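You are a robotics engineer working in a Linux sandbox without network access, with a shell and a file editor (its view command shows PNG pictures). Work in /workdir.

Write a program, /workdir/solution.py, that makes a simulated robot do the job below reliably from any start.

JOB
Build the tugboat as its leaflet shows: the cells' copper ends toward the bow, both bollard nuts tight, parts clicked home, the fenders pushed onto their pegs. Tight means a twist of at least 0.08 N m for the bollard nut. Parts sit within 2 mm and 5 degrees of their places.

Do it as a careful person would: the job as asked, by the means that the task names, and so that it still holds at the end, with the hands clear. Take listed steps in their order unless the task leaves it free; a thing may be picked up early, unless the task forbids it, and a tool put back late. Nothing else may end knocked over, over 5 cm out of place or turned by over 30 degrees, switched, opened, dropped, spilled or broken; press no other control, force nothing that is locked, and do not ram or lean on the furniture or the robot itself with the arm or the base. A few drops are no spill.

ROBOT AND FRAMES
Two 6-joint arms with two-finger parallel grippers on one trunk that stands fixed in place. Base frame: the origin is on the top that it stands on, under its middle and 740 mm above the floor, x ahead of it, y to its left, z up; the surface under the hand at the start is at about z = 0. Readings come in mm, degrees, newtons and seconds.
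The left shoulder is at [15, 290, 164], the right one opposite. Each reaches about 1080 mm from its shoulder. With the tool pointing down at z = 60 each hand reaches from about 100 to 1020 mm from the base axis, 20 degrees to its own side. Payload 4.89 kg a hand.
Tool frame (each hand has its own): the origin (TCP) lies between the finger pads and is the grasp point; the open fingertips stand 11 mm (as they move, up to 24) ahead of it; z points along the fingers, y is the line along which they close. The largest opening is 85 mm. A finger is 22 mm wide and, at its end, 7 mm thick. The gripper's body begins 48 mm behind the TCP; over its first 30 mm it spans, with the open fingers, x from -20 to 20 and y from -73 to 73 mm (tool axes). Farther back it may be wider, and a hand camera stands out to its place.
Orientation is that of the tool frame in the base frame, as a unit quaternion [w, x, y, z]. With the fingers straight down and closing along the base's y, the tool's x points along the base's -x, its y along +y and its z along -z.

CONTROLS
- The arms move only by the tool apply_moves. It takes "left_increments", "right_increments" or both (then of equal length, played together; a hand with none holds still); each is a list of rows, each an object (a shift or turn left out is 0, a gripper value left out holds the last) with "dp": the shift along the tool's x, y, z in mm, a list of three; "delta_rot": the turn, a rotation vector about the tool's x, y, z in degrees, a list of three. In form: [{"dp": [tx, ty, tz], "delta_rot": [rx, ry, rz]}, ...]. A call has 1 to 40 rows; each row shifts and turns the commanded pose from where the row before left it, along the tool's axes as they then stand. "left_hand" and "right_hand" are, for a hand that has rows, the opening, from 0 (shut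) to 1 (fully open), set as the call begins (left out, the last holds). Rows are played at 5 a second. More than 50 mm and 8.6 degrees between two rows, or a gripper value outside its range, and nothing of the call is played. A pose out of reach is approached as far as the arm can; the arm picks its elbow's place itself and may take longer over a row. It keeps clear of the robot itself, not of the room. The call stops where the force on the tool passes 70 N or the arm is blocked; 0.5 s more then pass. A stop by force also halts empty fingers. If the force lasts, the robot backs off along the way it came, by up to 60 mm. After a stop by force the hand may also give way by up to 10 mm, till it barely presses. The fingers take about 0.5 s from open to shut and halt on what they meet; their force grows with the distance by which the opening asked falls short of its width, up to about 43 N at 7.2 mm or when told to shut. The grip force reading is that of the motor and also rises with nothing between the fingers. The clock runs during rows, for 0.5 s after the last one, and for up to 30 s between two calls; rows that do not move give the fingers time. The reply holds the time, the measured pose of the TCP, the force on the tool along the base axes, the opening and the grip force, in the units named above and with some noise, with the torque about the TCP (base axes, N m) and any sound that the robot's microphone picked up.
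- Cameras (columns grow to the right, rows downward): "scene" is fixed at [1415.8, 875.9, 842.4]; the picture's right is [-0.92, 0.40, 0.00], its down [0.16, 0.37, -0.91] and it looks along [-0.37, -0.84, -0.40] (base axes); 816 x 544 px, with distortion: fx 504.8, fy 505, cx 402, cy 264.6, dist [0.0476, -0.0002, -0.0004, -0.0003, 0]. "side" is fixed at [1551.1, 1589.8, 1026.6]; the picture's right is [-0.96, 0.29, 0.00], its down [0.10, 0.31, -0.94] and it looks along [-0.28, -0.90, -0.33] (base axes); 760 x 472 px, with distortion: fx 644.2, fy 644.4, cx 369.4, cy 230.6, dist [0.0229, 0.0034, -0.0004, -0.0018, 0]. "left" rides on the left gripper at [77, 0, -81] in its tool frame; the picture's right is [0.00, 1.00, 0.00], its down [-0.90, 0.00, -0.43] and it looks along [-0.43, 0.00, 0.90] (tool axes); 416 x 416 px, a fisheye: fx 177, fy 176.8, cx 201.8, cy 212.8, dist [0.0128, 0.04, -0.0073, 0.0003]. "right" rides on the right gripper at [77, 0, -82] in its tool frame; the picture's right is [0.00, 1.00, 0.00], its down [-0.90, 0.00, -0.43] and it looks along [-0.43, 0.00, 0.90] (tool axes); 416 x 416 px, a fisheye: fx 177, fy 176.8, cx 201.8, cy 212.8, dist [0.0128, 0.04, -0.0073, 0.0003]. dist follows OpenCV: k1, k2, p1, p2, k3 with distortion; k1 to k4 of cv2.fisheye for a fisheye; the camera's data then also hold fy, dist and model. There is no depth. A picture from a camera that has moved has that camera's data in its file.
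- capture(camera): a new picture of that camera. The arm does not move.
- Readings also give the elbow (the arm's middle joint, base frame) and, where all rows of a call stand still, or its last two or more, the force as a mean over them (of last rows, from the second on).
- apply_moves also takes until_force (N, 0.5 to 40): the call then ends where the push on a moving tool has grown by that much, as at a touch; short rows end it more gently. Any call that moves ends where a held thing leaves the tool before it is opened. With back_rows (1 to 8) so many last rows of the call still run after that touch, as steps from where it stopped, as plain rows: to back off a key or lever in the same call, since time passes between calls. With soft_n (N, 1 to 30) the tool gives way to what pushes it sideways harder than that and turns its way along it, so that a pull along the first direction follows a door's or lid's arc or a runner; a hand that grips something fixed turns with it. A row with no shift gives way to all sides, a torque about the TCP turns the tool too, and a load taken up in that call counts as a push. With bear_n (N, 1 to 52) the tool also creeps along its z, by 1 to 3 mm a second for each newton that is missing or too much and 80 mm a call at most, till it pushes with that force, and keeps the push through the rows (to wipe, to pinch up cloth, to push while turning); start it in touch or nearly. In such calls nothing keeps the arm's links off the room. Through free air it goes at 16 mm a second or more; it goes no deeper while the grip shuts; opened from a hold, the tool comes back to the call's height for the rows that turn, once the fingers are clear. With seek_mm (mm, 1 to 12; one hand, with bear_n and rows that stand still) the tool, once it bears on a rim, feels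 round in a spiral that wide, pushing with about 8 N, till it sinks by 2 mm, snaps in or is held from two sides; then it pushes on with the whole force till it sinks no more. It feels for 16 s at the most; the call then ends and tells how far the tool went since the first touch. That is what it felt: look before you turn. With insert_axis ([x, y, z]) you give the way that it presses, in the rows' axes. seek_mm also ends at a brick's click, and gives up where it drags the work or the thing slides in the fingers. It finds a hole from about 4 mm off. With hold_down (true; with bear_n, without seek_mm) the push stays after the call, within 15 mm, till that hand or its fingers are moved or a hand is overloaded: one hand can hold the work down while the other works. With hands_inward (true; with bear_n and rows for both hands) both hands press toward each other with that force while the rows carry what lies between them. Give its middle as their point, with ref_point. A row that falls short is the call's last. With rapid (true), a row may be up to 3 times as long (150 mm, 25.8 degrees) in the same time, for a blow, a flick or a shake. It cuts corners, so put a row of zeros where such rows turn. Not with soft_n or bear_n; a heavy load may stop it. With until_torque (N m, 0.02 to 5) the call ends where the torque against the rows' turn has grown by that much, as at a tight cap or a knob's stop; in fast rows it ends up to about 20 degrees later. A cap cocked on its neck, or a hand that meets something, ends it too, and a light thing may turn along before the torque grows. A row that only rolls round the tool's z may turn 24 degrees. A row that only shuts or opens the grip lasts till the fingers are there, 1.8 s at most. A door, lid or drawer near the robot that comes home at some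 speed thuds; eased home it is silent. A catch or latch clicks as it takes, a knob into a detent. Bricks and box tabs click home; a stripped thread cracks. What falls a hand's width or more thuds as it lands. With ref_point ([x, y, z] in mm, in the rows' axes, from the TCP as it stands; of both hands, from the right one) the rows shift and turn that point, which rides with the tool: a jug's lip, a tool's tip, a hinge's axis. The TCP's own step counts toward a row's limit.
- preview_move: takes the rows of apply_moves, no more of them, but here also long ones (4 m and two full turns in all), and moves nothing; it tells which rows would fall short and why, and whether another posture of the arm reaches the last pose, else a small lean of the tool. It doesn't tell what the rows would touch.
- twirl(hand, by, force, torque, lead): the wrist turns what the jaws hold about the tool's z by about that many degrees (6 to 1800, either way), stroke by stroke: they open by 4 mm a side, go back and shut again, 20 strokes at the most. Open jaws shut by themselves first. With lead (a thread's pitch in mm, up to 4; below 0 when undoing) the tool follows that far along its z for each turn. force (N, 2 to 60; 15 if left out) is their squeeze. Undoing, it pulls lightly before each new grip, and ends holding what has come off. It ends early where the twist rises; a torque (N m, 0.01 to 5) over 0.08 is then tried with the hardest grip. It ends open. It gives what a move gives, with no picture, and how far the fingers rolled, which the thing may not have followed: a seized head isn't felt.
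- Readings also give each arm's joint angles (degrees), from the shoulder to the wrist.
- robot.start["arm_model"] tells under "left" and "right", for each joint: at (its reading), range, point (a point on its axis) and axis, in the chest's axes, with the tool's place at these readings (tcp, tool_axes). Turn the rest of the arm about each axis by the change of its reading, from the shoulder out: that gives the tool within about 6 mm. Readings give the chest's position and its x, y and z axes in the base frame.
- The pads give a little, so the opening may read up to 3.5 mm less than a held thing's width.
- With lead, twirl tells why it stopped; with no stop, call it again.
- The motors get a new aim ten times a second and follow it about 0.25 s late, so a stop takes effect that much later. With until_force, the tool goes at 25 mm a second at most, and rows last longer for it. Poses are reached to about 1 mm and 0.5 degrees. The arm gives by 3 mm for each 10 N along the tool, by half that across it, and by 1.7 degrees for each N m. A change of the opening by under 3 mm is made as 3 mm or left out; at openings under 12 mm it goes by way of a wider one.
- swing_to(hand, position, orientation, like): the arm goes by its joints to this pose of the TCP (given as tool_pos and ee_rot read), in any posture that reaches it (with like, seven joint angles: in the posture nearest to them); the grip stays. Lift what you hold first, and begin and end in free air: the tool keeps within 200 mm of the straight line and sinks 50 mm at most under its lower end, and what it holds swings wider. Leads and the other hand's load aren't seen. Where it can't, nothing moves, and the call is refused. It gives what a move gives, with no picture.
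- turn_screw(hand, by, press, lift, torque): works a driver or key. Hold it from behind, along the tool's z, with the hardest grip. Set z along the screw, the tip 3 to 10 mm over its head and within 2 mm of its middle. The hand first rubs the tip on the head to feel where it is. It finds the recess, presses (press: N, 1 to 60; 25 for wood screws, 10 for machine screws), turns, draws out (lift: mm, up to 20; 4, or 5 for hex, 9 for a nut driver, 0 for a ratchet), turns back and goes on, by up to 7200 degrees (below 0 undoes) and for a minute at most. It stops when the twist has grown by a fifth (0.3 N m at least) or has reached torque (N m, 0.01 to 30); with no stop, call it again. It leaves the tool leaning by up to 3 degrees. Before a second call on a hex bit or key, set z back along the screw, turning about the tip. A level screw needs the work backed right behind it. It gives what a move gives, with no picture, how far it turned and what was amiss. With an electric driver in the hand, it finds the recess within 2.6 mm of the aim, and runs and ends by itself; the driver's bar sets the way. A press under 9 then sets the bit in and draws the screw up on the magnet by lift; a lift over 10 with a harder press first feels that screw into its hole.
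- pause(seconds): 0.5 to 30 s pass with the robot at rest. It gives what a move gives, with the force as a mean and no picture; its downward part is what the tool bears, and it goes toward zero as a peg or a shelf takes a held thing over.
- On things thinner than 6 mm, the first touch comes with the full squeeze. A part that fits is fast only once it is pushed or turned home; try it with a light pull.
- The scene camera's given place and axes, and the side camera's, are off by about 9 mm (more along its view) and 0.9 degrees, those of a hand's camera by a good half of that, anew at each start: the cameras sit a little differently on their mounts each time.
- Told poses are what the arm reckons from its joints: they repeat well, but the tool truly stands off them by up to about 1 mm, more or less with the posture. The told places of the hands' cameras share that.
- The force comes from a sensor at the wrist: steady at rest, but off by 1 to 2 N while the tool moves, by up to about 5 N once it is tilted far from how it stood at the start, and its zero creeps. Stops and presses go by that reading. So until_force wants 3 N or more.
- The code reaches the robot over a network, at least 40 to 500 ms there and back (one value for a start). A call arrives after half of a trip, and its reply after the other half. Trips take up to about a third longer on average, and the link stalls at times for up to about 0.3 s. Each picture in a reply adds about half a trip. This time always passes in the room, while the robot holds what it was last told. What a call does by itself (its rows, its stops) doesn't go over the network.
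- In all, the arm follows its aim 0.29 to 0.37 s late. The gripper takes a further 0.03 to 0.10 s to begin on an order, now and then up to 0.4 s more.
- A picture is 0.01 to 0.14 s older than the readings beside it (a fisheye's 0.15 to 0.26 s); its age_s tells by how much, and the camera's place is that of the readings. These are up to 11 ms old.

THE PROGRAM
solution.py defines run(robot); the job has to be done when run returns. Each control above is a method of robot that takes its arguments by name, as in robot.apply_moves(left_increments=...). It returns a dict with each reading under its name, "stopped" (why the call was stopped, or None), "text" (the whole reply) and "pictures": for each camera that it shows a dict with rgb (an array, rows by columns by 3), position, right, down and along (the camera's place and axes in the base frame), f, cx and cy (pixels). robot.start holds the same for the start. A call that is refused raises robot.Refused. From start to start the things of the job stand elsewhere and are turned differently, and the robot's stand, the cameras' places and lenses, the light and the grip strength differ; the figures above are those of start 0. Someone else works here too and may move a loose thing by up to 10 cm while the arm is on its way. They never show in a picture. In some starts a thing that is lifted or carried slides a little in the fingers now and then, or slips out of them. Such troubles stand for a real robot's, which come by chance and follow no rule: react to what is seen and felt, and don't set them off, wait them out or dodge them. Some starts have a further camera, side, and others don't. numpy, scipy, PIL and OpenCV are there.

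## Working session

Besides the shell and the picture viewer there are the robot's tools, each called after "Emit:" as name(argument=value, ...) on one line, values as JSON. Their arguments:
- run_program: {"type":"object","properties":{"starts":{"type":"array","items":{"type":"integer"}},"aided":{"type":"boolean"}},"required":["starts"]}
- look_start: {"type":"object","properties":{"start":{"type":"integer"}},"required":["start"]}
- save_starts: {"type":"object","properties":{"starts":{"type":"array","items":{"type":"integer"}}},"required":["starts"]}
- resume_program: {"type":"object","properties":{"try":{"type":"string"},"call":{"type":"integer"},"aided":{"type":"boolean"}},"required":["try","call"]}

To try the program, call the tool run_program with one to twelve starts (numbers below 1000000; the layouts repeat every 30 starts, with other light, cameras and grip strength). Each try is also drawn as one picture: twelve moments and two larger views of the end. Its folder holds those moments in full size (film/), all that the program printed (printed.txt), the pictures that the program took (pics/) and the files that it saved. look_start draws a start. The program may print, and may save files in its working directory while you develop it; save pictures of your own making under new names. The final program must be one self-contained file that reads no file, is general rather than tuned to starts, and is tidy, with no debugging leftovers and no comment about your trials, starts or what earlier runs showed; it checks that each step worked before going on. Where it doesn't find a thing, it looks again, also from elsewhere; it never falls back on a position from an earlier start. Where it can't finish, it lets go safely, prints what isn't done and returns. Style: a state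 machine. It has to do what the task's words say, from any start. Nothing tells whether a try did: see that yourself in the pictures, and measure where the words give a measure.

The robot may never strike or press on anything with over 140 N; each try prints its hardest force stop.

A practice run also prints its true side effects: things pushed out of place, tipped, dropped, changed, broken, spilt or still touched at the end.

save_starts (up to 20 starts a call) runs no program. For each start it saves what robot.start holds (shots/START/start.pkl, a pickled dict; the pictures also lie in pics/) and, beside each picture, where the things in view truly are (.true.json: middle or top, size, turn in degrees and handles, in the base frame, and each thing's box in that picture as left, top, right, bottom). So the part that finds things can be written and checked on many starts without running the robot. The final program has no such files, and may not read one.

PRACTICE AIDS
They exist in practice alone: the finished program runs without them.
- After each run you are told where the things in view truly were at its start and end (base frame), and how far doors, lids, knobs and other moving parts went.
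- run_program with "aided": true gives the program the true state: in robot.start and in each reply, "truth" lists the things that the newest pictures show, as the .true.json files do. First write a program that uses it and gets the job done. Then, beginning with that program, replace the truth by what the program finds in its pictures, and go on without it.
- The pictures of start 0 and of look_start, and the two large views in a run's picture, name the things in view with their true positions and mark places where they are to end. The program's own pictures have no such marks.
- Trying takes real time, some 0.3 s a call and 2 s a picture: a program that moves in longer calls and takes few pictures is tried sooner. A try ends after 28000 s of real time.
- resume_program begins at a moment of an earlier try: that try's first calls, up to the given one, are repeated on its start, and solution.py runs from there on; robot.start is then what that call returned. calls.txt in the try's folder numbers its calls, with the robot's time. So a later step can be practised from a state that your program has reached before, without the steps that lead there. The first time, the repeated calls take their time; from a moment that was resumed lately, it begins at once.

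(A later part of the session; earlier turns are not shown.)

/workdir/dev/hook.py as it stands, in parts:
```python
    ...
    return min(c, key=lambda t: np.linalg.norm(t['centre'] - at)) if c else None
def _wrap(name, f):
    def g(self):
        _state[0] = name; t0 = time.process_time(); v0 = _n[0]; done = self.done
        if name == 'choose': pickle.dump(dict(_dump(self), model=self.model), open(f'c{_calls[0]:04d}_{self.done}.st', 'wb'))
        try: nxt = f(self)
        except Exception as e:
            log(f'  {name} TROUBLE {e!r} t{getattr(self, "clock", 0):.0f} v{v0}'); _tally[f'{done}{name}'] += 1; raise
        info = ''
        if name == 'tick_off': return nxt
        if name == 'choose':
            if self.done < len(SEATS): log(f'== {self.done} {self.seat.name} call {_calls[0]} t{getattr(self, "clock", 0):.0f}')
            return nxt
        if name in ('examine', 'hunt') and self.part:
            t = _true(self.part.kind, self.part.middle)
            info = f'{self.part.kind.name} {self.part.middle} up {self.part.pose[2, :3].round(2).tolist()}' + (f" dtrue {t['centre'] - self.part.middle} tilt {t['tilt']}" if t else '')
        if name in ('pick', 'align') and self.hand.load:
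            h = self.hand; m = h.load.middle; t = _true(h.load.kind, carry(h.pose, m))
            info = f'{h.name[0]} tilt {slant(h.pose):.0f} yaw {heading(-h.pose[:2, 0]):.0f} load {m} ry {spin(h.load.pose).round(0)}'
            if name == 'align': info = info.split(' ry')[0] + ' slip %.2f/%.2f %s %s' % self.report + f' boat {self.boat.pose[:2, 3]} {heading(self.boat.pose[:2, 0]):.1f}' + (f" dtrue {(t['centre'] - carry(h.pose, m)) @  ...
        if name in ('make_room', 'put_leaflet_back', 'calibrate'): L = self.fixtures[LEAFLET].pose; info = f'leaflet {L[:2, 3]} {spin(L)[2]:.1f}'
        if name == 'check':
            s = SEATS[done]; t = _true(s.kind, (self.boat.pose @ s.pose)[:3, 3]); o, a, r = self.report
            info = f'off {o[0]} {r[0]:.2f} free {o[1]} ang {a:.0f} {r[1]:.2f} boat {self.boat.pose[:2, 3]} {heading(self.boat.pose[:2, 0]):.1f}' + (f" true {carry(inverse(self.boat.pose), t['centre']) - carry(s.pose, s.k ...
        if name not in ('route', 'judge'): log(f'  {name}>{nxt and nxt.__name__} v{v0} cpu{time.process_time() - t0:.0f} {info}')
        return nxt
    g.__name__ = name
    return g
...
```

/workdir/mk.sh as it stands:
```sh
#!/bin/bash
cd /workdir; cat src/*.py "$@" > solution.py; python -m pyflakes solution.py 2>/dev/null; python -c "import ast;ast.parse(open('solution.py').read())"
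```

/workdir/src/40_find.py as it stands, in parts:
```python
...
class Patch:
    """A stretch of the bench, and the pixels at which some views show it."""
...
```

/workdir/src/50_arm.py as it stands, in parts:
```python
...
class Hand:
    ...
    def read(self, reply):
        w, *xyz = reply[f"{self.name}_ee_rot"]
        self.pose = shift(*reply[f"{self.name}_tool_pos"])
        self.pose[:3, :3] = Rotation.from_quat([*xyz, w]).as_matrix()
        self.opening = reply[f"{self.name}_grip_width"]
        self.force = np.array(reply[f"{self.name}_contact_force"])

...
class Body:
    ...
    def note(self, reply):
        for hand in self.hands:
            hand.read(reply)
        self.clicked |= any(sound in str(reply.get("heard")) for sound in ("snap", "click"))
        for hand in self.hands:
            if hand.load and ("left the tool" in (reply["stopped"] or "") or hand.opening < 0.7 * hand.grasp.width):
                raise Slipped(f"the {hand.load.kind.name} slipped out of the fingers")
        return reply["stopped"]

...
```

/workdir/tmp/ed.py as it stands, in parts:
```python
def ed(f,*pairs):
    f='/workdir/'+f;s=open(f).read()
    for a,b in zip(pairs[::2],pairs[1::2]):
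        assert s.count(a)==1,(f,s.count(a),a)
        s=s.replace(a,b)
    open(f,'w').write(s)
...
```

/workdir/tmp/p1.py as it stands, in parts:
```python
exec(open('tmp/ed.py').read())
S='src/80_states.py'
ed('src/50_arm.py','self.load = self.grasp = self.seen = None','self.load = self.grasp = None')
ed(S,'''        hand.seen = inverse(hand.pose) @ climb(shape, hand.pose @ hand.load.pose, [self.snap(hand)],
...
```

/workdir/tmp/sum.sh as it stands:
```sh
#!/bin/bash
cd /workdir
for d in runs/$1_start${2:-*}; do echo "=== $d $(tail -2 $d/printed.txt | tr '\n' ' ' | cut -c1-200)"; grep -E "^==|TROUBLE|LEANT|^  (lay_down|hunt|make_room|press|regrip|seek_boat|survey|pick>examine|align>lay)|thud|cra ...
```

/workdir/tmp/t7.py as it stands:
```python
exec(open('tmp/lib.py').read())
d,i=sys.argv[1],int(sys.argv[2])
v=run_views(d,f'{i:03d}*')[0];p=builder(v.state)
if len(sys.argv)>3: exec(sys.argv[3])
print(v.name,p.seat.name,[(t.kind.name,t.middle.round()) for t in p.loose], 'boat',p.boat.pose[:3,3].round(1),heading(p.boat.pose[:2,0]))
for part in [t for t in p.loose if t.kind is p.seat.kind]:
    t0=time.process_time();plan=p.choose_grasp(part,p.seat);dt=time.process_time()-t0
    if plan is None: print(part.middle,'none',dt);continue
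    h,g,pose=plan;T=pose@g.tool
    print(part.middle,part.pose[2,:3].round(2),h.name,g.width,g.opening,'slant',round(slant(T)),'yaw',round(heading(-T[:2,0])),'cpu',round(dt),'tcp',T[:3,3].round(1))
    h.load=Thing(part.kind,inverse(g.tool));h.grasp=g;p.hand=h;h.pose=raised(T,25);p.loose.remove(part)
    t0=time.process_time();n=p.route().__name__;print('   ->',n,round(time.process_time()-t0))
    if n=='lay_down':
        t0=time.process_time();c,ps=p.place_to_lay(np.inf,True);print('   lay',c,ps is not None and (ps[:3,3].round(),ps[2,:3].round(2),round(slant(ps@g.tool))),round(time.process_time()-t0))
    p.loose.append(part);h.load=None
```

```bash
cd /workdir; export OMP_NUM_THREADS=1 OPENBLAS_NUM_THREADS=1; cat tmp/ed.py; cat > tmp/p2.py <<'E'
exec(open('tmp/ed.py').read())
ed('src/50_arm.py','hand.opening < 0.7 * hand.grasp.width)','hand.opening < 0.7 * hand.grasp.width - 2.5)')
ed('dev/hook.py','''        try: nxt = f(self)
''','''        try:
            with _Slot(name): nxt = f(self)
''','''def _wrap(name, f):''','''import fcntl, ctypes, gc
_libc = ctypes.CDLL(None)
class _Slot:
    def __init__(self, name): self.name, self.f = name, None
    def __enter__(self): _held[:] = [self]
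    def take(self):
        while self.f is None:
            for k in range(4):
                f = open(f'/workdir/dev/lock{k}', 'a')
                try: fcntl.flock(f, fcntl.LOCK_EX | fcntl.LOCK_NB); self.f = f; return
                except OSError: f.close()
            select.select([], [], [], 0.5)
    def __exit__(self, *a):
        gc.collect(); _libc.malloc_trim(0)
        if self.f: self.f.close()
import select
_held = []
_pi = Patch.__init__
def _p(self, *a, **k):
    if _held: _held[0].take()
    _pi(self, *a, **k)
Patch.__init__ = _p
def _wrap(name, f):''')
E
python tmp/p2.py; ./mk.sh dev/hook.py; grep -n "class Patch" -A60 src/40_find.py | head -120
```

```text
def ed(f,*pairs):
    f='/workdir/'+f;s=open(f).read()
    for a,b in zip(pairs[::2],pairs[1::2]):
        assert s.count(a)==1,(f,s.count(a),a)
        s=s.replace(a,b)
    open(f,'w').write(s)
def between(f,a,b,new):
    f='/workdir/'+f;s=open(f).read();assert s.count(a)==1,(a,s.count(a));i=s.index(a);j=s.index(b,i+1) if b else len(s)
    open(f,'w').write(s[:i]+new+s[j:])
94:class Patch:
95-    """A stretch of the bench, and the pixels at which some views show it."""
96-
97-    def __init__(self, views, middle, half, others, ceiling=22.0):
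98-        ticks = [np.arange(m - h, m + h + 1, GRID) for m, h in zip(middle, half)]
99-        self.size = tuple(map(len, ticks))
100-        self.points = np.array(list(itertools.product(*ticks, [0.0])))
101-        self.points[:, 2], paints = ground(self.points, others)
102-        self.open = (self.points[:, 2] < ceiling) & (paints != WOOD)
103-        self.views, self.samples = views, []
104-        over = self.points + 9 * EZ
105-        for view in views:
106-            seen = np.flatnonzero(view.sees(over, others) & self.open)
107-            weight = (200 / np.linalg.norm(over[seen] - view.eye, axis=1)) ** 4
108-            self.samples.append((seen, weight, view.cells(view.pixels(over[seen]))))
109-
110-    def spots(self, kind, count, others):
111-        """The likeliest places for a kind of part: where its colours show, or edges on what should be bare."""
112-        areas = np.bincount(kind.shape.skin[:, 7].astype(int), kind.shape.skin[:, 6])[:ANY]
113-        paints = np.flatnonzero(areas > 0.1 * areas.sum())[:, None]
114-        sums = np.tile([-0.05, 0.05, 0, 0.05], (len(self.points), 1))
115-        for view, (seen, weight, cells) in zip(self.views, self.samples):
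116-            odds, bare = view.odds(paints, cells, others).max(0).clip(-1), weight * view.bare(others)[cells]
117-            sums[seen] += np.column_stack([weight * odds, weight, bare * view.ridges[:, cells].max(0) / 255, bare])
118-        sums[:, 0] /= sums[:, 1]
119-        sums = cv2.GaussianBlur(sums.reshape(*self.size, 4), (0, 0), 0.33 * kind.shape.radius / GRID).reshape(-1, 4)
120-        merit = sums[:, 0] + 2.5 * sums[:, 2] / sums[:, 3]
121-        spots = []
122-        while len(spots) < count and merit.max() > -0.5:
123-            spots.append(self.points[merit.argmax()])
124-            merit[np.linalg.norm((self.points - spots[-1])[:, :2], axis=1) < max(kind.shape.radius, 18)] = -9
125-        return spots
126-
127-
128-def rate(kind, pose, views, others):
129-    """What the pictures say for a part that lies so, and that as a share of the most they could."""
130-    total, most = scores(kind.shape, pose, views, others=others)
131-    middle = carry(pose, kind.shape.middle[None])
132-    buried = any(shape.distance(carry(inverse(place), middle))[0] < 0 for shape, place in others)
133-    total = total[0] - most * (unrest(kind, others)(pose, np.zeros((1, 6)))[0] + buried)
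134-    return total, total / (most + 20)
135-
136-
137-def polish(kind, pose, views, others, rough=1.0):
138-    spread = rough * np.array([2.5, 2.5, 2.5, 8, 8, 8]) * np.repeat([1, min(1, 25 / kind.shape.radius)], 3)
139-    return climb(kind.shape, pose, views, spread, others, cost=unrest(kind, others))
140-
141-
142-def guesses(kind, spot, views, others, kept):
143-    """Unlike poses in which a part may lie at a spot, each drawn onto the pictures."""
144-    reach = 6 + 0.3 * min(kind.shape.radius, 50)
145-    ticks = np.linspace(-reach, reach, 9)
146-    steps = np.array(list(itertools.product(ticks, ticks, (0,), (0,), (0,), (-10, 0, 10))))
147-    around = spot + np.insert(circle((0, 0), 0.6 * kind.shape.radius, 8), 2, 0, axis=1)
148-    levels = np.unique(np.round(np.quantile(ground(around, others)[0], (0.15, 0.85)) / 4.5) * 4.5)
149-    trials = []
150-    for rest, level in itertools.product(restings(kind), levels):
151-        pose = shift(*spot[:2], level) @ rest
152-        total, _ = scores(kind.shape, pose, views[:3], steps, others)
153-        trials.append((total.max(), nudge(pose, steps[total.argmax()], carry(pose, kind.shape.middle))))
154-    picked = []
```

```bash
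cd /workdir; df -h . | tail -1; du -sh runs
```

```text
/dev/vda        252G   11G   71G  13% /
8.8G	runs
```

Emit:
run_program(starts=[54,55,56,57,58,59,44,46,50,52,31,35], aided=true)

```text
start 54: the program ran to its end; ended at 2164 s after 931 calls; force stops 0; side effects: none; picture: runs/026_start54/film.png
truly, at the start (base frame, mm): ballast slug middle [604.0, -163.0, 20.0], turned -13.0 degrees; ballast slug middle [701.0, -192.0, 10.0], turned 94.0 degrees; tugboat deck middle [610.0, 40.0, 26.0], turned 90.0 degrees; tire fender middle [459.0, -216.0, 27.0], turned 90.0 degrees; tire fender middle [459.0, -156.0, 27.0], turned 90.0 degrees; tire fender middle [411.0, -216.0, 27.0], turned 90.0 degrees; tire fender middle [411.0, -156.0, 27.0], turned 90.0 degrees; boat motor middle [440.0, -276.0, 17.0], turned 102.0 degrees; green cell middle [547.0, -274.0, 16.0], turned 173.0 degrees; green cell middle [665.0, -262.0, 16.0], turned -123.0 degrees; bollard nut middle [638.0, 274.0, 18.0], turned -145.0 degrees; bollard nut middle [584.0, 260.0, 18.0], turned 21.0 degrees; tugboat cabin middle [412.0, 347.0, 29.0], turned -96.0 degrees; tow winch middle [543.0, 237.0, 19.0], turned 32.0 degrees; wheelhouse middle [564.0, 371.0, 24.0], turned -157.0 degrees; smokestack middle [665.0, 206.0, 22.0], turned -2.0 degrees
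truly, at the end (base frame, mm): ballast slug middle [467.0, 102.0, 26.0], turned 145.0 degrees; ballast slug middle [467.0, 70.0, 26.0], turned 120.0 degrees; tugboat deck middle [467.0, 36.0, 58.0], turned 91.0 degrees; tire fender middle [414.0, -9.0, 36.0], turned -90.0 degrees; tire fender middle [413.0, 51.0, 36.0], turned -90.0 degrees; tire fender middle [520.0, 52.0, 36.0], turned 90.0 degrees; tire fender middle [521.0, -9.0, 36.0], turned 91.0 degrees; boat motor middle [468.0, -38.0, 29.0], turned 90.0 degrees; green cell middle [452.0, 18.0, 28.0], turned 90.0 degrees; green cell middle [482.0, 18.0, 28.0], turned 90.0 degrees; bollard nut middle [466.0, 130.0, 64.0], turned -110.0 degrees; bollard nut middle [468.0, -66.0, 64.0], turned -7.0 degrees; tugboat cabin middle [467.0, 47.0, 75.0], turned 91.0 degrees; tow winch middle [468.0, -22.0, 68.0], turned 91.0 degrees; wheelhouse middle [467.0, 66.0, 102.0], turned 91.0 degrees; smokestack middle [468.0, 22.0, 107.0], turned 103.0 degrees
troubles {'6align': 1} MB 357

start 55: the program ran to its end; ended at 2199 s after 964 calls; force stops 0; side effects: none; picture: runs/026_start55/film.png
truly, at the start (base frame, mm): ballast slug middle [534.0, -260.0, 20.0], turned 144.0 degrees; ballast slug middle [642.0, -357.0, 20.0], turned 17.0 degrees; tugboat deck middle [610.0, -110.0, 26.0], turned 90.0 degrees; tire fender middle [459.0, -366.0, 27.0], turned 90.0 degrees; tire fender middle [459.0, -306.0, 27.0], turned 90.0 degrees; tire fender middle [411.0, -366.0, 27.0], turned 90.0 degrees; tire fender middle [411.0, -306.0, 27.0], turned 90.0 degrees; boat motor middle [362.0, -425.0, 17.0], turned 47.0 degrees; green cell middle [641.0, -262.0, 16.0], turned 149.0 degrees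; green cell middle [534.0, -321.0, 16.0], turned 35.0 degrees; bollard nut middle [663.0, 74.0, 18.0], turned -169.0 degrees; bollard nut middle [655.0, 160.0, 18.0], turned 90.0 degrees; tugboat cabin middle [420.0, 105.0, 29.0], turned 90.0 degrees; tow winch middle [593.0, 212.0, 17.0], turned 131.0 degrees; wheelhouse middle [516.0, 83.0, 26.0], turned 74.0 degrees; smokestack middle [585.0, 53.0, 31.0], turned 90.0 degrees
truly, at the end (base frame, mm): ballast slug middle [463.0, -47.0, 26.0], turned -71.0 degrees; ballast slug middle [462.0, -78.0, 26.0], turned -24.0 degrees; tugboat deck middle [460.0, -112.0, 58.0], turned 89.0 degrees; tire fender middle [406.0, -156.0, 36.0], turned 88.0 degrees; tire fender middle [408.0, -96.0, 36.0], turned -91.0 degrees; tire fender middle [513.0, -159.0, 36.0], turned 88.0 degrees; tire fender middle [515.0, -99.0, 36.0], turned -91.0 degrees; boat motor middle [459.0, -187.0, 29.0], turned 89.0 degrees; green cell middle [475.0, -131.0, 28.0], turned 88.0 degrees; green cell middle [445.0, -130.0, 28.0], turned 88.0 degrees; bollard nut middle [458.0, -214.0, 63.0], turned 64.0 degrees; bollard nut middle [463.0, -18.0, 63.0], turned -95.0 degrees; tugboat cabin middle [460.0, -100.0, 75.0], turned 89.0 degrees; tow winch middle [459.0, -170.0, 68.0], turned 89.0 degrees; wheelhouse middle [461.0, -81.0, 102.0], turned 89.0 degrees; smokestack middle [460.0, -125.0, 107.0], turned 44.0 degrees
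troubles {} MB 358

start 56: the program ran to its end; ended at 2226 s after 953 calls; force stops 0; side effects: none; picture: runs/026_start56/film.png
truly, at the start (base frame, mm): ballast slug middle [533.0, -255.0, 20.0], turned -15.0 degrees; ballast slug middle [579.0, -372.0, 20.0], turned 118.0 degrees; tugboat deck middle [610.0, -60.0, 26.0], turned 90.0 degrees; tire fender middle [459.0, -316.0, 27.0], turned 90.0 degrees; tire fender middle [459.0, -256.0, 27.0], turned 90.0 degrees; tire fender middle [411.0, -316.0, 27.0], turned 90.0 degrees; tire fender middle [411.0, -256.0, 27.0], turned 90.0 degrees; boat motor middle [526.0, -385.0, 15.0], turned -151.0 degrees; green cell middle [493.0, -412.0, 7.0], turned 53.0 degrees; green cell middle [695.0, -339.0, 12.0], turned -158.0 degrees; bollard nut middle [572.0, 119.0, 18.0], turned 92.0 degrees; bollard nut middle [673.0, 123.0, 18.0], turned 171.0 degrees; tugboat cabin middle [419.0, 209.0, 29.0], turned -132.0 degrees; tow winch middle [621.0, 261.0, 17.0], turned 46.0 degrees; wheelhouse middle [503.0, 104.0, 26.0], turned 173.0 degrees; smokestack middle [528.0, 254.0, 22.0], turned -53.0 degrees
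truly, at the end (base frame, mm): ballast slug middle [469.0, 10.0, 26.0], turned -178.0 degrees; ballast slug middle [468.0, -22.0, 26.0], turned 24.0 degrees; tugboat deck middle [468.0, -55.0, 58.0], turned 89.0 degrees; tire fender middle [414.0, -100.0, 36.0], turned 89.0 degrees; tire fender middle [414.0, -40.0, 36.0], turned -91.0 degrees; tire fender middle [521.0, -102.0, 36.0], turned -91.0 degrees; tire fender middle [522.0, -42.0, 36.0], turned -91.0 degrees; boat motor middle [467.0, -130.0, 29.0], turned 89.0 degrees; green cell middle [482.0, -74.0, 28.0], turned 89.0 degrees; bollard nut middle [466.0, -158.0, 64.0], turned -59.0 degrees; bollard nut middle [469.0, 38.0, 63.0], turned 135.0 degrees; tugboat cabin middle [468.0, -43.0, 75.0], turned 89.0 degrees; tow winch middle [466.0, -113.0, 68.0], turned 89.0 degrees; wheelhouse middle [469.0, -24.0, 102.0], turned 89.0 degrees; smokestack middle [468.0, -68.0, 107.0], turned 164.0 degrees; wheelhouse roof middle [469.0, -24.0, 124.0], turned -1.0 degrees
troubles {} MB 357

start 57: the program ran to its end; ended at 2102 s after 942 calls; force stops 0; side effects: none; picture: runs/026_start57/film.png
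truly, at the start (base frame, mm): ballast slug middle [622.0, -348.0, 20.0], turned 76.0 degrees; ballast slug middle [523.0, -372.0, 20.0], turned 120.0 degrees; tugboat deck middle [560.0, -60.0, 26.0], turned 90.0 degrees; tire fender middle [409.0, -316.0, 27.0], turned 90.0 degrees; tire fender middle [409.0, -256.0, 27.0], turned 90.0 degrees; tire fender middle [361.0, -316.0, 27.0], turned 90.0 degrees; tire fender middle [361.0, -256.0, 27.0], turned 90.0 degrees; boat motor middle [472.0, -370.0, 17.0], turned 114.0 degrees; green cell middle [614.0, -291.0, 16.0], turned 25.0 degrees; green cell middle [552.0, -214.0, 16.0], turned -151.0 degrees; bollard nut middle [517.0, 171.0, 18.0], turned -86.0 degrees; bollard nut middle [540.0, 252.0, 18.0], turned -12.0 degrees; tugboat cabin middle [363.0, 124.0, 29.0], turned 166.0 degrees; tow winch middle [595.0, 242.0, 19.0], turned -2.0 degrees; wheelhouse middle [400.0, 258.0, 26.0], turned -89.0 degrees; smokestack middle [563.0, 149.0, 22.0], turned -165.0 degrees
truly, at the end (base frame, mm): ballast slug middle [417.0, -33.0, 26.0], turned -122.0 degrees; ballast slug middle [418.0, -1.0, 26.0], turned 148.0 degrees; tugboat deck middle [416.0, -67.0, 58.0], turned 87.0 degrees; tire fender middle [360.0, -109.0, 36.0], turned 88.0 degrees; tire fender middle [363.0, -49.0, 36.0], turned 88.0 degrees; tire fender middle [468.0, -114.0, 36.0], turned 88.0 degrees; tire fender middle [470.0, -53.0, 36.0], turned -92.0 degrees; boat motor middle [413.0, -141.0, 29.0], turned 88.0 degrees; green cell middle [430.0, -85.0, 28.0], turned 87.0 degrees; green cell middle [400.0, -84.0, 28.0], turned 87.0 degrees; bollard nut middle [419.0, 27.0, 63.0], turned -146.0 degrees; bollard nut middle [412.0, -168.0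, 63.0], turned 135.0 degrees; tugboat cabin middle [416.0, -55.0, 75.0], turned 87.0 degrees; tow winch middle [413.0, -125.0, 68.0], turned -92.0 degrees; wheelhouse middle [417.0, -36.0, 102.0], turned 87.0 degrees; smokestack middle [415.0, -80.0, 107.0], turned -144.0 degrees
troubles {'0examine': 1} MB 356

start 58: the program ran to its end; ended at 2424 s after 971 calls; force stops 0; side effects: none; picture: runs/026_start58/film.png
truly, at the start (base frame, mm): ballast slug middle [613.0, -374.0, 20.0], turned -54.0 degrees; ballast slug middle [564.0, -246.0, 20.0], turned -28.0 degrees; tugboat deck middle [560.0, -60.0, 26.0], turned 90.0 degrees; tire fender middle [409.0, -316.0, 27.0], turned 90.0 degrees; tire fender middle [409.0, -256.0, 27.0], turned 90.0 degrees; tire fender middle [361.0, -316.0, 27.0], turned 90.0 degrees; tire fender middle [361.0, -256.0, 27.0], turned 90.0 degrees; boat motor middle [450.0, -377.0, 17.0], turned 54.0 degrees; green cell middle [535.0, -351.0, 19.0], turned -82.0 degrees; green cell middle [486.0, -241.0, 16.0], turned 157.0 degrees; bollard nut middle [575.0, 117.0, 18.0], turned 57.0 degrees; bollard nut middle [619.0, 219.0, 18.0], turned -58.0 degrees; tugboat cabin middle [345.0, 223.0, 29.0], turned 33.0 degrees; tow winch middle [518.0, 162.0, 19.0], turned -91.0 degrees; wheelhouse middle [458.0, 112.0, 26.0], turned 90.0 degrees; smokestack middle [620.0, 128.0, 22.0], turned -30.0 degrees
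truly, at the end (base frame, mm): ballast slug middle [421.0, 4.0, 26.0], turned -54.0 degrees; ballast slug middle [421.0, -28.0, 26.0], turned -91.0 degrees; tugboat deck middle [420.0, -62.0, 58.0], turned 90.0 degrees; tire fender middle [367.0, -107.0, 36.0], turned 90.0 degrees; tire fender middle [474.0, -107.0, 36.0], turned 90.0 degrees; tire fender middle [367.0, -47.0, 36.0], turned -90.0 degrees; tire fender middle [474.0, -47.0, 36.0], turned 90.0 degrees; boat motor middle [421.0, -136.0, 29.0], turned 90.0 degrees; green cell middle [436.0, -80.0, 28.0], turned 90.0 degrees; green cell middle [406.0, -80.0, 28.0], turned 90.0 degrees; bollard nut middle [421.0, -164.0, 63.0], turned -4.0 degrees; bollard nut middle [421.0, 32.0, 63.0], turned -50.0 degrees; tugboat cabin middle [420.0, -50.0, 75.0], turned 90.0 degrees; tow winch middle [420.0, -120.0, 68.0], turned 90.0 degrees; wheelhouse middle [420.0, -31.0, 102.0], turned 90.0 degrees; smokestack middle [420.0, -75.0, 107.0], turned -48.0 degrees
troubles {} MB 357

start 59: the program ran to its end; ended at 2025 s after 888 calls; force stops 0; side effects: none; picture: runs/026_start59/film.png
truly, at the start (base frame, mm): ballast slug middle [643.0, -267.0, 20.0], turned -48.0 degrees; ballast slug middle [645.0, -224.0, 20.0], turned 160.0 degrees; tugboat deck middle [610.0, -60.0, 26.0], turned 90.0 degrees; tire fender middle [459.0, -316.0, 27.0], turned 90.0 degrees; tire fender middle [459.0, -256.0, 27.0], turned 90.0 degrees; tire fender middle [411.0, -316.0, 27.0], turned 90.0 degrees; tire fender middle [411.0, -256.0, 27.0], turned 90.0 degrees; boat motor middle [541.0, -236.0, 17.0], turned -99.0 degrees; green cell middle [681.0, -343.0, 14.0], turned -10.0 degrees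; green cell middle [505.0, -364.0, 16.0], turned 111.0 degrees; bollard nut middle [588.0, 155.0, 18.0], turned 33.0 degrees; bollard nut middle [412.0, 253.0, 18.0], turned -24.0 degrees; tugboat cabin middle [420.0, 155.0, 29.0], turned 90.0 degrees; tow winch middle [678.0, 136.0, 17.0], turned 43.0 degrees; wheelhouse middle [492.0, 106.0, 26.0], turned 142.0 degrees; smokestack middle [585.0, 103.0, 31.0], turned 90.0 degrees
truly, at the end (base frame, mm): ballast slug middle [472.0, 0.0, 26.0], turned 26.0 degrees; ballast slug middle [471.0, -31.0, 26.0], turned 52.0 degrees; tugboat deck middle [470.0, -66.0, 58.0], turned 89.0 degrees; tire fender middle [417.0, -49.0, 36.0], turned 89.0 degrees; tire fender middle [416.0, -109.0, 36.0], turned 89.0 degrees; tire fender middle [524.0, -52.0, 36.0], turned -91.0 degrees; tire fender middle [523.0, -112.0, 36.0], turned -91.0 degrees; boat motor middle [468.0, -140.0, 29.0], turned 89.0 degrees; green cell middle [485.0, -84.0, 28.0], turned 89.0 degrees; green cell middle [455.0, -83.0, 28.0], turned 89.0 degrees; bollard nut middle [473.0, 28.0, 63.0], turned 134.0 degrees; bollard nut middle [468.0, -167.0, 64.0], turned -67.0 degrees; tugboat cabin middle [470.0, -54.0, 75.0], turned 89.0 degrees; tow winch middle [469.0, -124.0, 68.0], turned 88.0 degrees; wheelhouse middle [471.0, -35.0, 102.0], turned 89.0 degrees; smokestack middle [470.0, -79.0, 107.0], turned 161.0 degrees
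troubles {} MB 356

start 44: the program ran to its end; ended at 2262 s after 929 calls; force stops 0; side effects: none; picture: runs/026_start44/film.png
truly, at the start (base frame, mm): ballast slug middle [623.0, -225.0, 20.0], turned -55.0 degrees; ballast slug middle [435.0, -352.0, 10.0], turned 180.0 degrees; tugboat deck middle [610.0, -10.0, 26.0], turned 90.0 degrees; tire fender middle [459.0, -266.0, 27.0], turned 90.0 degrees; tire fender middle [459.0, -206.0, 27.0], turned 90.0 degrees; tire fender middle [411.0, -266.0, 27.0], turned 90.0 degrees; tire fender middle [411.0, -206.0, 27.0], turned 90.0 degrees; boat motor middle [574.0, -316.0, 17.0], turned -101.0 degrees; green cell middle [624.0, -172.0, 16.0], turned -26.0 degrees; green cell middle [509.0, -175.0, 16.0], turned 36.0 degrees; bollard nut middle [640.0, 264.0, 18.0], turned -131.0 degrees; bollard nut middle [568.0, 307.0, 18.0], turned 154.0 degrees; tugboat cabin middle [416.0, 247.0, 29.0], turned -11.0 degrees; tow winch middle [693.0, 300.0, 14.0], turned 21.0 degrees; wheelhouse middle [489.0, 167.0, 26.0], turned -27.0 degrees; smokestack middle [585.0, 153.0, 31.0], turned 90.0 degrees
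truly, at the end (base frame, mm): ballast slug middle [471.0, 33.0, 26.0], turned 56.0 degrees; ballast slug middle [473.0, 65.0, 26.0], turned 1.0 degrees; tugboat deck middle [470.0, -1.0, 58.0], turned 87.0 degrees; tire fender middle [414.0, -43.0, 36.0], turned -92.0 degrees; tire fender middle [417.0, 17.0, 36.0], turned 87.0 degrees; tire fender middle [524.0, 11.0, 36.0], turned -93.0 degrees; tire fender middle [521.0, -48.0, 36.0], turned -93.0 degrees; boat motor middle [466.0, -75.0, 29.0], turned 87.0 degrees; green cell middle [484.0, -20.0, 28.0], turned 87.0 degrees; green cell middle [454.0, -18.0, 28.0], turned 87.0 degrees; bollard nut middle [475.0, 93.0, 63.0], turned 172.0 degrees; bollard nut middle [464.0, -103.0, 63.0], turned 87.0 degrees; tugboat cabin middle [470.0, 11.0, 75.0], turned 87.0 degrees; tow winch middle [466.0, -59.0, 68.0], turned 87.0 degrees; wheelhouse middle [471.0, 30.0, 102.0], turned 87.0 degrees; smokestack middle [469.0, -14.0, 107.0], turned -22.0 degrees
troubles {} MB 356

start 46: the program ran to its end; ended at 2268 s after 1003 calls; force stops 0; side effects: none; picture: runs/026_start46/film.png
truly, at the start (base frame, mm): ballast slug middle [630.0, -325.0, 20.0], turned -143.0 degrees; ballast slug middle [568.0, -164.0, 20.0], turned -26.0 degrees; tugboat deck middle [610.0, -10.0, 26.0], turned 90.0 degrees; tire fender middle [459.0, -266.0, 27.0], turned 90.0 degrees; tire fender middle [459.0, -206.0, 27.0], turned 90.0 degrees; tire fender middle [411.0, -266.0, 27.0], turned 90.0 degrees; tire fender middle [411.0, -206.0, 27.0], turned 90.0 degrees; boat motor middle [510.0, -188.0, 17.0], turned -132.0 degrees; green cell middle [438.0, -364.0, 7.0], turned -11.0 degrees; green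 cell middle [520.0, -295.0, 16.0], turned 113.0 degrees; bollard nut middle [633.0, 223.0, 18.0], turned -69.0 degrees; bollard nut middle [571.0, 306.0, 18.0], turned 135.0 degrees; tugboat cabin middle [420.0, 205.0, 29.0], turned 90.0 degrees; tow winch middle [640.0, -165.0, 19.0], turned -76.0 degrees; wheelhouse middle [493.0, 180.0, 26.0], turned 101.0 degrees; smokestack middle [572.0, 188.0, 22.0], turned 143.0 degrees
truly, at the end (base frame, mm): ballast slug middle [475.0, 20.0, 26.0], turned 12.0 degrees; ballast slug middle [472.0, 51.0, 26.0], turned 90.0 degrees; tugboat deck middle [478.0, -15.0, 58.0], turned 95.0 degrees; tire fender middle [429.0, -64.0, 36.0], turned -85.0 degrees; tire fender middle [423.0, -4.0, 36.0], turned 95.0 degrees; tire fender middle [530.0, 5.0, 36.0], turned -85.0 degrees; tire fender middle [536.0, -54.0, 36.0], turned -85.0 degrees; boat motor middle [485.0, -89.0, 29.0], turned 95.0 degrees; green cell middle [465.0, -34.0, 28.0], turned 95.0 degrees; green cell middle [495.0, -31.0, 28.0], turned 95.0 degrees; bollard nut middle [470.0, 79.0, 63.0], turned 142.0 degrees; bollard nut middle [487.0, -116.0, 63.0], turned 98.0 degrees; tugboat cabin middle [476.0, -3.0, 75.0], turned 95.0 degrees; tow winch middle [483.0, -73.0, 68.0], turned 95.0 degrees; wheelhouse middle [475.0, 16.0, 102.0], turned 95.0 degrees; smokestack middle [479.0, -28.0, 107.0], turned -171.0 degrees
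troubles {'10align': 1} MB 356

start 50: the program ran to its end; ended at 808 s after 446 calls; force stops 0; side effects: none; picture: runs/026_start50/film.png
truly, at the start (base frame, mm): ballast slug middle [521.0, -319.0, 20.0], turned 177.0 degrees; ballast slug middle [577.0, -190.0, 20.0], turned 87.0 degrees; tugboat deck middle [610.0, -10.0, 26.0], turned 90.0 degrees; tire fender middle [459.0, -266.0, 27.0], turned 90.0 degrees; tire fender middle [459.0, -206.0, 27.0], turned 90.0 degrees; tire fender middle [411.0, -266.0, 27.0], turned 90.0 degrees; tire fender middle [411.0, -206.0, 27.0], turned 90.0 degrees; boat motor middle [604.0, -322.0, 17.0], turned 25.0 degrees; green cell middle [452.0, -375.0, 7.0], turned 18.0 degrees; green cell middle [616.0, -257.0, 16.0], turned -105.0 degrees; bollard nut middle [575.0, 308.0, 18.0], turned 13.0 degrees; bollard nut middle [688.0, 188.0, 9.0], turned 146.0 degrees; tugboat cabin middle [420.0, 185.0, 29.0], turned -66.0 degrees; tow winch middle [688.0, 80.0, 10.0], turned 178.0 degrees; wheelhouse middle [503.0, 227.0, 26.0], turned -88.0 degrees; smokestack middle [644.0, 153.0, 22.0], turned 172.0 degrees
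truly, at the end (base frame, mm): ballast slug middle [461.0, 27.0, 30.0], turned 172.0 degrees; ballast slug middle [462.0, 61.0, 26.0], turned -43.0 degrees; tugboat deck middle [610.0, -10.0, 26.0], turned 90.0 degrees; tire fender middle [459.0, -266.0, 27.0], turned 90.0 degrees; tire fender middle [459.0, -206.0, 27.0], turned 90.0 degrees; tire fender middle [411.0, -266.0, 27.0], turned 90.0 degrees; tire fender middle [411.0, -206.0, 27.0], turned 90.0 degrees; boat motor middle [604.0, -321.0, 17.0], turned 25.0 degrees; green cell middle [452.0, -375.0, 7.0], turned 18.0 degrees; green cell middle [616.0, -256.0, 16.0], turned -105.0 degrees; bollard nut middle [576.0, 308.0, 18.0], turned 13.0 degrees; bollard nut middle [688.0, 188.0, 9.0], turned 146.0 degrees; tugboat cabin middle [420.0, 185.0, 29.0], turned -66.0 degrees; tow winch middle [688.0, 81.0, 10.0], turned 178.0 degrees; wheelhouse middle [504.0, 227.0, 26.0], turned -88.0 degrees; smokestack middle [645.0, 153.0, 22.0], turned 172.0 degrees
Not fitted: aft slug, port cell, starboard cell, motor, deck, bow nut, stern nut, winch, cabin, smokestack, wheelhouse, stack ring, roof, mast, forward starboard fender, aft starboard fender, forward port fender, aft port fender
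troubles {} MB 284

start 52: the program ran to its end; ended at 2238 s after 978 calls; force stops 0; side effects: none; picture: runs/026_start52/film.png
truly, at the start (base frame, mm): ballast slug middle [656.0, -421.0, 20.0], turned 75.0 degrees; ballast slug middle [664.0, -316.0, 20.0], turned 1.0 degrees; tugboat deck middle [610.0, -110.0, 26.0], turned 90.0 degrees; tire fender middle [459.0, -366.0, 27.0], turned 90.0 degrees; tire fender middle [459.0, -306.0, 27.0], turned 90.0 degrees; tire fender middle [411.0, -366.0, 27.0], turned 90.0 degrees; tire fender middle [411.0, -306.0, 27.0], turned 90.0 degrees; boat motor middle [555.0, -281.0, 17.0], turned 90.0 degrees; green cell middle [539.0, -396.0, 16.0], turned 168.0 degrees; green cell middle [655.0, -279.0, 16.0], turned -163.0 degrees; bollard nut middle [672.0, 36.0, 18.0], turned 67.0 degrees; bollard nut middle [655.0, 160.0, 18.0], turned 90.0 degrees; tugboat cabin middle [402.0, 159.0, 29.0], turned 2.0 degrees; tow winch middle [513.0, 221.0, 14.0], turned 130.0 degrees; wheelhouse middle [508.0, 62.0, 26.0], turned 90.0 degrees; smokestack middle [638.0, 201.0, 22.0], turned 159.0 degrees
truly, at the end (base frame, mm): ballast slug middle [464.0, -41.0, 26.0], turned -117.0 degrees; ballast slug middle [463.0, -73.0, 26.0], turned -9.0 degrees; tugboat deck middle [463.0, -107.0, 58.0], turned 89.0 degrees; tire fender middle [410.0, -91.0, 36.0], turned -91.0 degrees; tire fender middle [408.0, -151.0, 36.0], turned -91.0 degrees; tire fender middle [517.0, -93.0, 36.0], turned -91.0 degrees; tire fender middle [515.0, -153.0, 36.0], turned -91.0 degrees; boat motor middle [461.0, -181.0, 29.0], turned 89.0 degrees; green cell middle [447.0, -124.0, 28.0], turned 89.0 degrees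; green cell middle [477.0, -125.0, 28.0], turned 90.0 degrees; bollard nut middle [461.0, -209.0, 64.0], turned -94.0 degrees; bollard nut middle [465.0, -13.0, 63.0], turned 85.0 degrees; tugboat cabin middle [463.0, -95.0, 75.0], turned 89.0 degrees; tow winch middle [462.0, -165.0, 68.0], turned 90.0 degrees; wheelhouse middle [463.0, -76.0, 102.0], turned 89.0 degrees; smokestack middle [463.0, -120.0, 107.0], turned 121.0 degrees
troubles {} MB 361

start 31: the program ran to its end; ended at 2840 s after 1364 calls; force stops 0; side effects: none; picture: runs/026_start31/film.png
truly, at the start (base frame, mm): ballast slug middle [597.0, -255.0, 20.0], turned -109.0 degrees; ballast slug middle [646.0, -346.0, 20.0], turned -98.0 degrees; tugboat deck middle [610.0, -110.0, 26.0], turned 90.0 degrees; tire fender middle [459.0, -366.0, 27.0], turned 90.0 degrees; tire fender middle [459.0, -306.0, 27.0], turned 90.0 degrees; tire fender middle [411.0, -366.0, 27.0], turned 90.0 degrees; tire fender middle [411.0, -306.0, 27.0], turned 90.0 degrees; boat motor middle [456.0, -427.0, 17.0], turned -179.0 degrees; green cell middle [657.0, -289.0, 16.0], turned 36.0 degrees; green cell middle [705.0, -419.0, 7.0], turned -79.0 degrees; bollard nut middle [510.0, 120.0, 18.0], turned -150.0 degrees; bollard nut middle [558.0, 207.0, 18.0], turned 150.0 degrees; tugboat cabin middle [353.0, 169.0, 27.0], turned 156.0 degrees; tow winch middle [706.0, -204.0, 13.0], turned -2.0 degrees; wheelhouse middle [508.0, 62.0, 26.0], turned 90.0 degrees; smokestack middle [585.0, 53.0, 31.0], turned 90.0 degrees
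truly, at the end (base frame, mm): ballast slug middle [513.0, -35.0, 26.0], turned 39.0 degrees; ballast slug middle [509.0, -67.0, 26.0], turned -47.0 degrees; tugboat deck middle [504.0, -101.0, 58.0], turned 83.0 degrees; tire fender middle [465.0, -364.0, 27.0], turned 90.0 degrees; tire fender middle [465.0, -304.0, 27.0], turned 90.0 degrees; tire fender middle [417.0, -364.0, 27.0], turned 90.0 degrees; tire fender middle [417.0, -304.0, 27.0], turned 90.0 degrees; boat motor middle [495.0, -175.0, 29.0], turned 84.0 degrees; green cell middle [487.0, -117.0, 28.0], turned 83.0 degrees; green cell middle [517.0, -121.0, 28.0], turned 82.0 degrees; bollard nut middle [491.0, -202.0, 64.0], turned 153.0 degrees; bollard nut middle [516.0, -8.0, 64.0], turned 10.0 degrees; tugboat cabin middle [506.0, -89.0, 75.0], turned -97.0 degrees; tow winch middle [497.0, -159.0, 68.0], turned -97.0 degrees; wheelhouse middle [514.0, 64.0, 26.0], turned 90.0 degrees; smokestack middle [501.0, -115.0, 113.0], turned -106.0 degrees
Not fitted: smokestack, wheelhouse, stack ring, roof, mast, forward starboard fender, aft starboard fender, forward port fender, aft port fender
troubles {'1examine': 1} MB 268

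start 35: the program ran to its end; ended at 1161 s after 617 calls; force stops 0; side effects: none; picture: runs/026_start35/film.png
truly, at the start (base frame, mm): ballast slug middle [657.0, -156.0, 20.0], turned 78.0 degrees; ballast slug middle [622.0, -322.0, 20.0], turned 172.0 degrees; tugboat deck middle [610.0, -10.0, 26.0], turned 90.0 degrees; tire fender middle [459.0, -266.0, 27.0], turned 90.0 degrees; tire fender middle [459.0, -206.0, 27.0], turned 90.0 degrees; tire fender middle [411.0, -266.0, 27.0], turned 90.0 degrees; tire fender middle [411.0, -206.0, 27.0], turned 90.0 degrees; boat motor middle [509.0, -175.0, 17.0], turned 96.0 degrees; green cell middle [681.0, -340.0, 7.0], turned 51.0 degrees; green cell middle [465.0, -328.0, 16.0], turned -164.0 degrees; bollard nut middle [483.0, 291.0, 18.0], turned 92.0 degrees; bollard nut middle [665.0, 238.0, 18.0], turned 24.0 degrees; tugboat cabin middle [420.0, 205.0, 29.0], turned 90.0 degrees; tow winch middle [693.0, 147.0, 10.0], turned 23.0 degrees; wheelhouse middle [493.0, 160.0, 26.0], turned -45.0 degrees; smokestack middle [585.0, 153.0, 31.0], turned 90.0 degrees
truly, at the end (base frame, mm): ballast slug middle [462.0, 22.0, 26.0], turned 30.0 degrees; ballast slug middle [462.0, 54.0, 26.0], turned -14.0 degrees; tugboat deck middle [611.0, -10.0, 26.0], turned 90.0 degrees; tire fender middle [459.0, -266.0, 27.0], turned 90.0 degrees; tire fender middle [459.0, -206.0, 27.0], turned 90.0 degrees; tire fender middle [411.0, -266.0, 27.0], turned 90.0 degrees; tire fender middle [411.0, -206.0, 27.0], turned 90.0 degrees; boat motor middle [460.0, -85.0, 31.0], turned 89.0 degrees; green cell middle [476.0, -30.0, 28.0], turned 89.0 degrees; green cell middle [446.0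, -29.0, 29.0], turned 89.0 degrees; bollard nut middle [484.0, 291.0, 18.0], turned 92.0 degrees; bollard nut middle [666.0, 238.0, 18.0], turned 24.0 degrees; tugboat cabin middle [421.0, 205.0, 29.0], turned 90.0 degrees; tow winch middle [694.0, 147.0, 10.0], turned 23.0 degrees; wheelhouse middle [494.0, 160.0, 26.0], turned -45.0 degrees; smokestack middle [586.0, 153.0, 31.0], turned 90.0 degrees
Not fitted: motor, deck, bow nut, stern nut, winch, cabin, smokestack, wheelhouse, stack ring, roof, mast, forward starboard fender, aft starboard fender, forward port fender, aft port fender
troubles {'4align': 1, '4clear_part': 1} MB 293
```

```bash
cd /workdir; tmp/sum.sh 026 | cut -c1-420
```

```text
=== runs/026_start31 Not fitted: smokestack, wheelhouse, stack ring, roof, mast, forward starboard fender, aft starboard fender, forward port fender, aft port fender troubles {'1examine': 1} MB 268 
 survey press [1]
     examine TROUBLE Trouble('there is no room to look') t243 v43
    make_room press [5] press [9] press [10] press press press press press press press press press press press press press press press press press press press press press press press press press press press press press press press press press press
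=== runs/026_start35 Not fitted: motor, deck, bow nut, stern nut, winch, cabin, smokestack, wheelhouse, stack ring, roof, mast, forward starboard fender, aft starboard fender, forward port fender, aft port fender troubles
 survey lay_down press [1] press [3] make_room lay_down [4]
     align TROUBLE Slipped('the motor slipped out of the fingers') t616 v89
    hunt
     clear_part TROUBLE Trouble('no way to take the motor') t636 v96
    survey pick hunt survey survey survey pick survey survey
=== runs/026_start44 troubles {} MB 356 
 survey pick lay_down press [1] press [5] press [6] align lay_down [8] lay_down [18]
=== runs/026_start46 troubles {'10align': 1} MB 356 
 survey press [1] press [5] press [8] lay_down lay_down [10] lay_down
     align TROUBLE Slipped('the smokestack slipped out of the fingers') t1382 v138
    hunt lay_down [18]
=== runs/026_start50 Not fitted: aft slug, port cell, starboard cell, motor, deck, bow nut, stern nut, winch, cabin, smokestack, wheelhouse, stack ring, roof, mast, forward starboard fender, aft starboard fender, forward 
 survey press [1] hunt survey survey make_room survey survey survey hunt survey
=== runs/026_start52 troubles {} MB 361 
 survey make_room press [1] press [5] press [8] lay_down lay_down [10] lay_down [14] lay_down [18]
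=== runs/026_start54 troubles {'6align': 1} MB 357 
 survey press [1] lay_down press [5] press [6]
     align TROUBLE Slipped('the nut slipped out of the fingers') t724 v98
    hunt [8] lay_down [10] lay_down [18]
=== runs/026_start55 troubles {} MB 358 
 survey press [1] make_room press [5] press [7] lay_down [8] lay_down [14] lay_down [18]
=== runs/026_start56 troubles {} MB 357 
 survey press [1] press [5] press [7] pick hunt [8] lay_down align lay_down [10] lay_down [14] lay_down [18]
=== runs/026_start57 troubles {'0examine': 1} MB 356 
 survey
     examine TROUBLE Trouble('there is no room to look') t142 v33
    make_room press [1] press [5] press [8] lay_down lay_down [10] lay_down lay_down [18]
=== runs/026_start58 troubles {} MB 357 
 survey make_room press [1] press [2] hunt [5] press [8] lay_down lay_down [10] lay_down lay_down [18]
=== runs/026_start59 troubles {} MB 356 
 survey press [1] press [5] press [8] lay_down [9] hunt [18]
```

```bash
cd /workdir; sed -n '/^== 1 /,$p' runs/026_start50/trace.txt | cut -c1-210 | head -70
```

```text
== 1 aft slug call 132 t246
  examine>pick v46 cpu3 slug [ 521.1 -319.3   20. ] up [-0.0, -0.0, 1.0] dtrue [-0.1  0.3  0. ] tilt 0
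    feel6 r at [ 520.8 -319.8   43.1] F[ 0.4  0.7 -0.8] w31.6  
    grip 0 -> w20.1 at [ 520.7 -319.8   43.2] F[ 0.1  0.3 -0.2]
  pick>route v49 cpu1 r tilt 0 yaw 88 load [-0.5  0.  23.2] ry [  0. 180.   0.]
  align>insert v50 cpu3 r tilt 0 yaw 83 load [-0.5  0.  23.2] slip 0.11/-0.02 [-0.3  0.   0.3] [ 0.  -2.2  0. ] boat [459.7  -6.5] 89.6 dtrue [-0.3 -0.5  0.3]
    feel4.0 r err [-0.7 -0.3  7.5] F[-0.4 -0.1  0.5] w20.1 row 3 (right hand): TOUCH 
    bear30.0 r err [-1.2 -0.6 -1.3] F[ -9.4 -10.   26.9] w20.1  
    ease r err [-0.9 -0.7 -1.2] F[-2.  -5.7 11.9] w20.1  
    ease r err [-0.2 -0.6 -1.1] F[ 0.  -3.2  3. ] w20.1  
    bear50.0 r err [ 0.2 -1.5 -1.4] F[-8.5 -7.1 47.1] w20.1  
    ease r err [ 0.1 -1.6 -1.2] F[-1.9 -2.2 19.7] w20.1  
    ease r err [ 0.1 -1.6 -1.2] F[1.9 0.8 5.2] w20.1  
  insert>check v52 cpu0 
  check>judge v52 cpu2 off [-0.1 -0.  -2.7] -0.01 free [-4.   1.7  2.1] ang 5 0.17 boat [461.5  -4.2] 89.3 true [-2.8  0.8  4. ]
  examine>hunt v54 cpu3 slug [459.1  25.6  29.9] up [0.17, 0.09, 0.98] dtrue [1.9 1.4 0.1] tilt 23
  hunt>choose v57 cpu3 slug [459.1  25.6  29.9] up [0.17, 0.09, 0.98] dtrue [1.9 1.4 0.1] tilt 23
== 1 aft slug call 185 t332
  survey>choose v61 cpu51 
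== 1 aft slug call 222 t369
  examine>choose v79 cpu3 motor [ 328.6 -244.7    9.5] up [0.04, -0.94, -0.33] dtrue [275.4 -76.3   7.5] tilt 0
== 1 aft slug call 227 t408
  survey>choose v81 cpu54 
== 1 aft slug call 264 t448
    feel4.0 r at [ 272.5 -291.6  135.9] F[0.9 1.9 0.8] w0.0  
    feel25 r at [ 272.5 -223.7  137.4] F[1.2 0.4 0.6] w0.0  
  make_room>choose v99 cpu1 leaflet [334.3  -5.7] 0.0
== 1 aft slug call 274 t500
  survey>choose v101 cpu54 
== 1 aft slug call 311 t534
  survey>choose v119 cpu49 
== 1 aft slug call 348 t599
  survey>choose v137 cpu53 
== 1 aft slug call 385 t666
  examine>hunt v155 cpu2 stack ring [516.3 -44.2  18.4] up [-1.0, -0.01, 0.05]
  hunt>choose v157 cpu3 stack ring [516.3 -44.2  18.4] up [-1.0, -0.01, 0.05]
== 1 aft slug call 398 t718
  survey>choose v161 cpu51 
== 1 aft slug call 435 t753
  set_down>None v179 cpu0 
    feel4.0 l at [267.6 232.5 136. ] F[1.3 1.1 0. ] w0.0  
    feel25 l at [266.7 166.3 136.6] F[1.4 2.6 0.1] w0.0  
  put_leaflet_back>None v179 cpu0 leaflet [331.1 -53. ] 0.0
  withdraw>None v181 cpu0 
```

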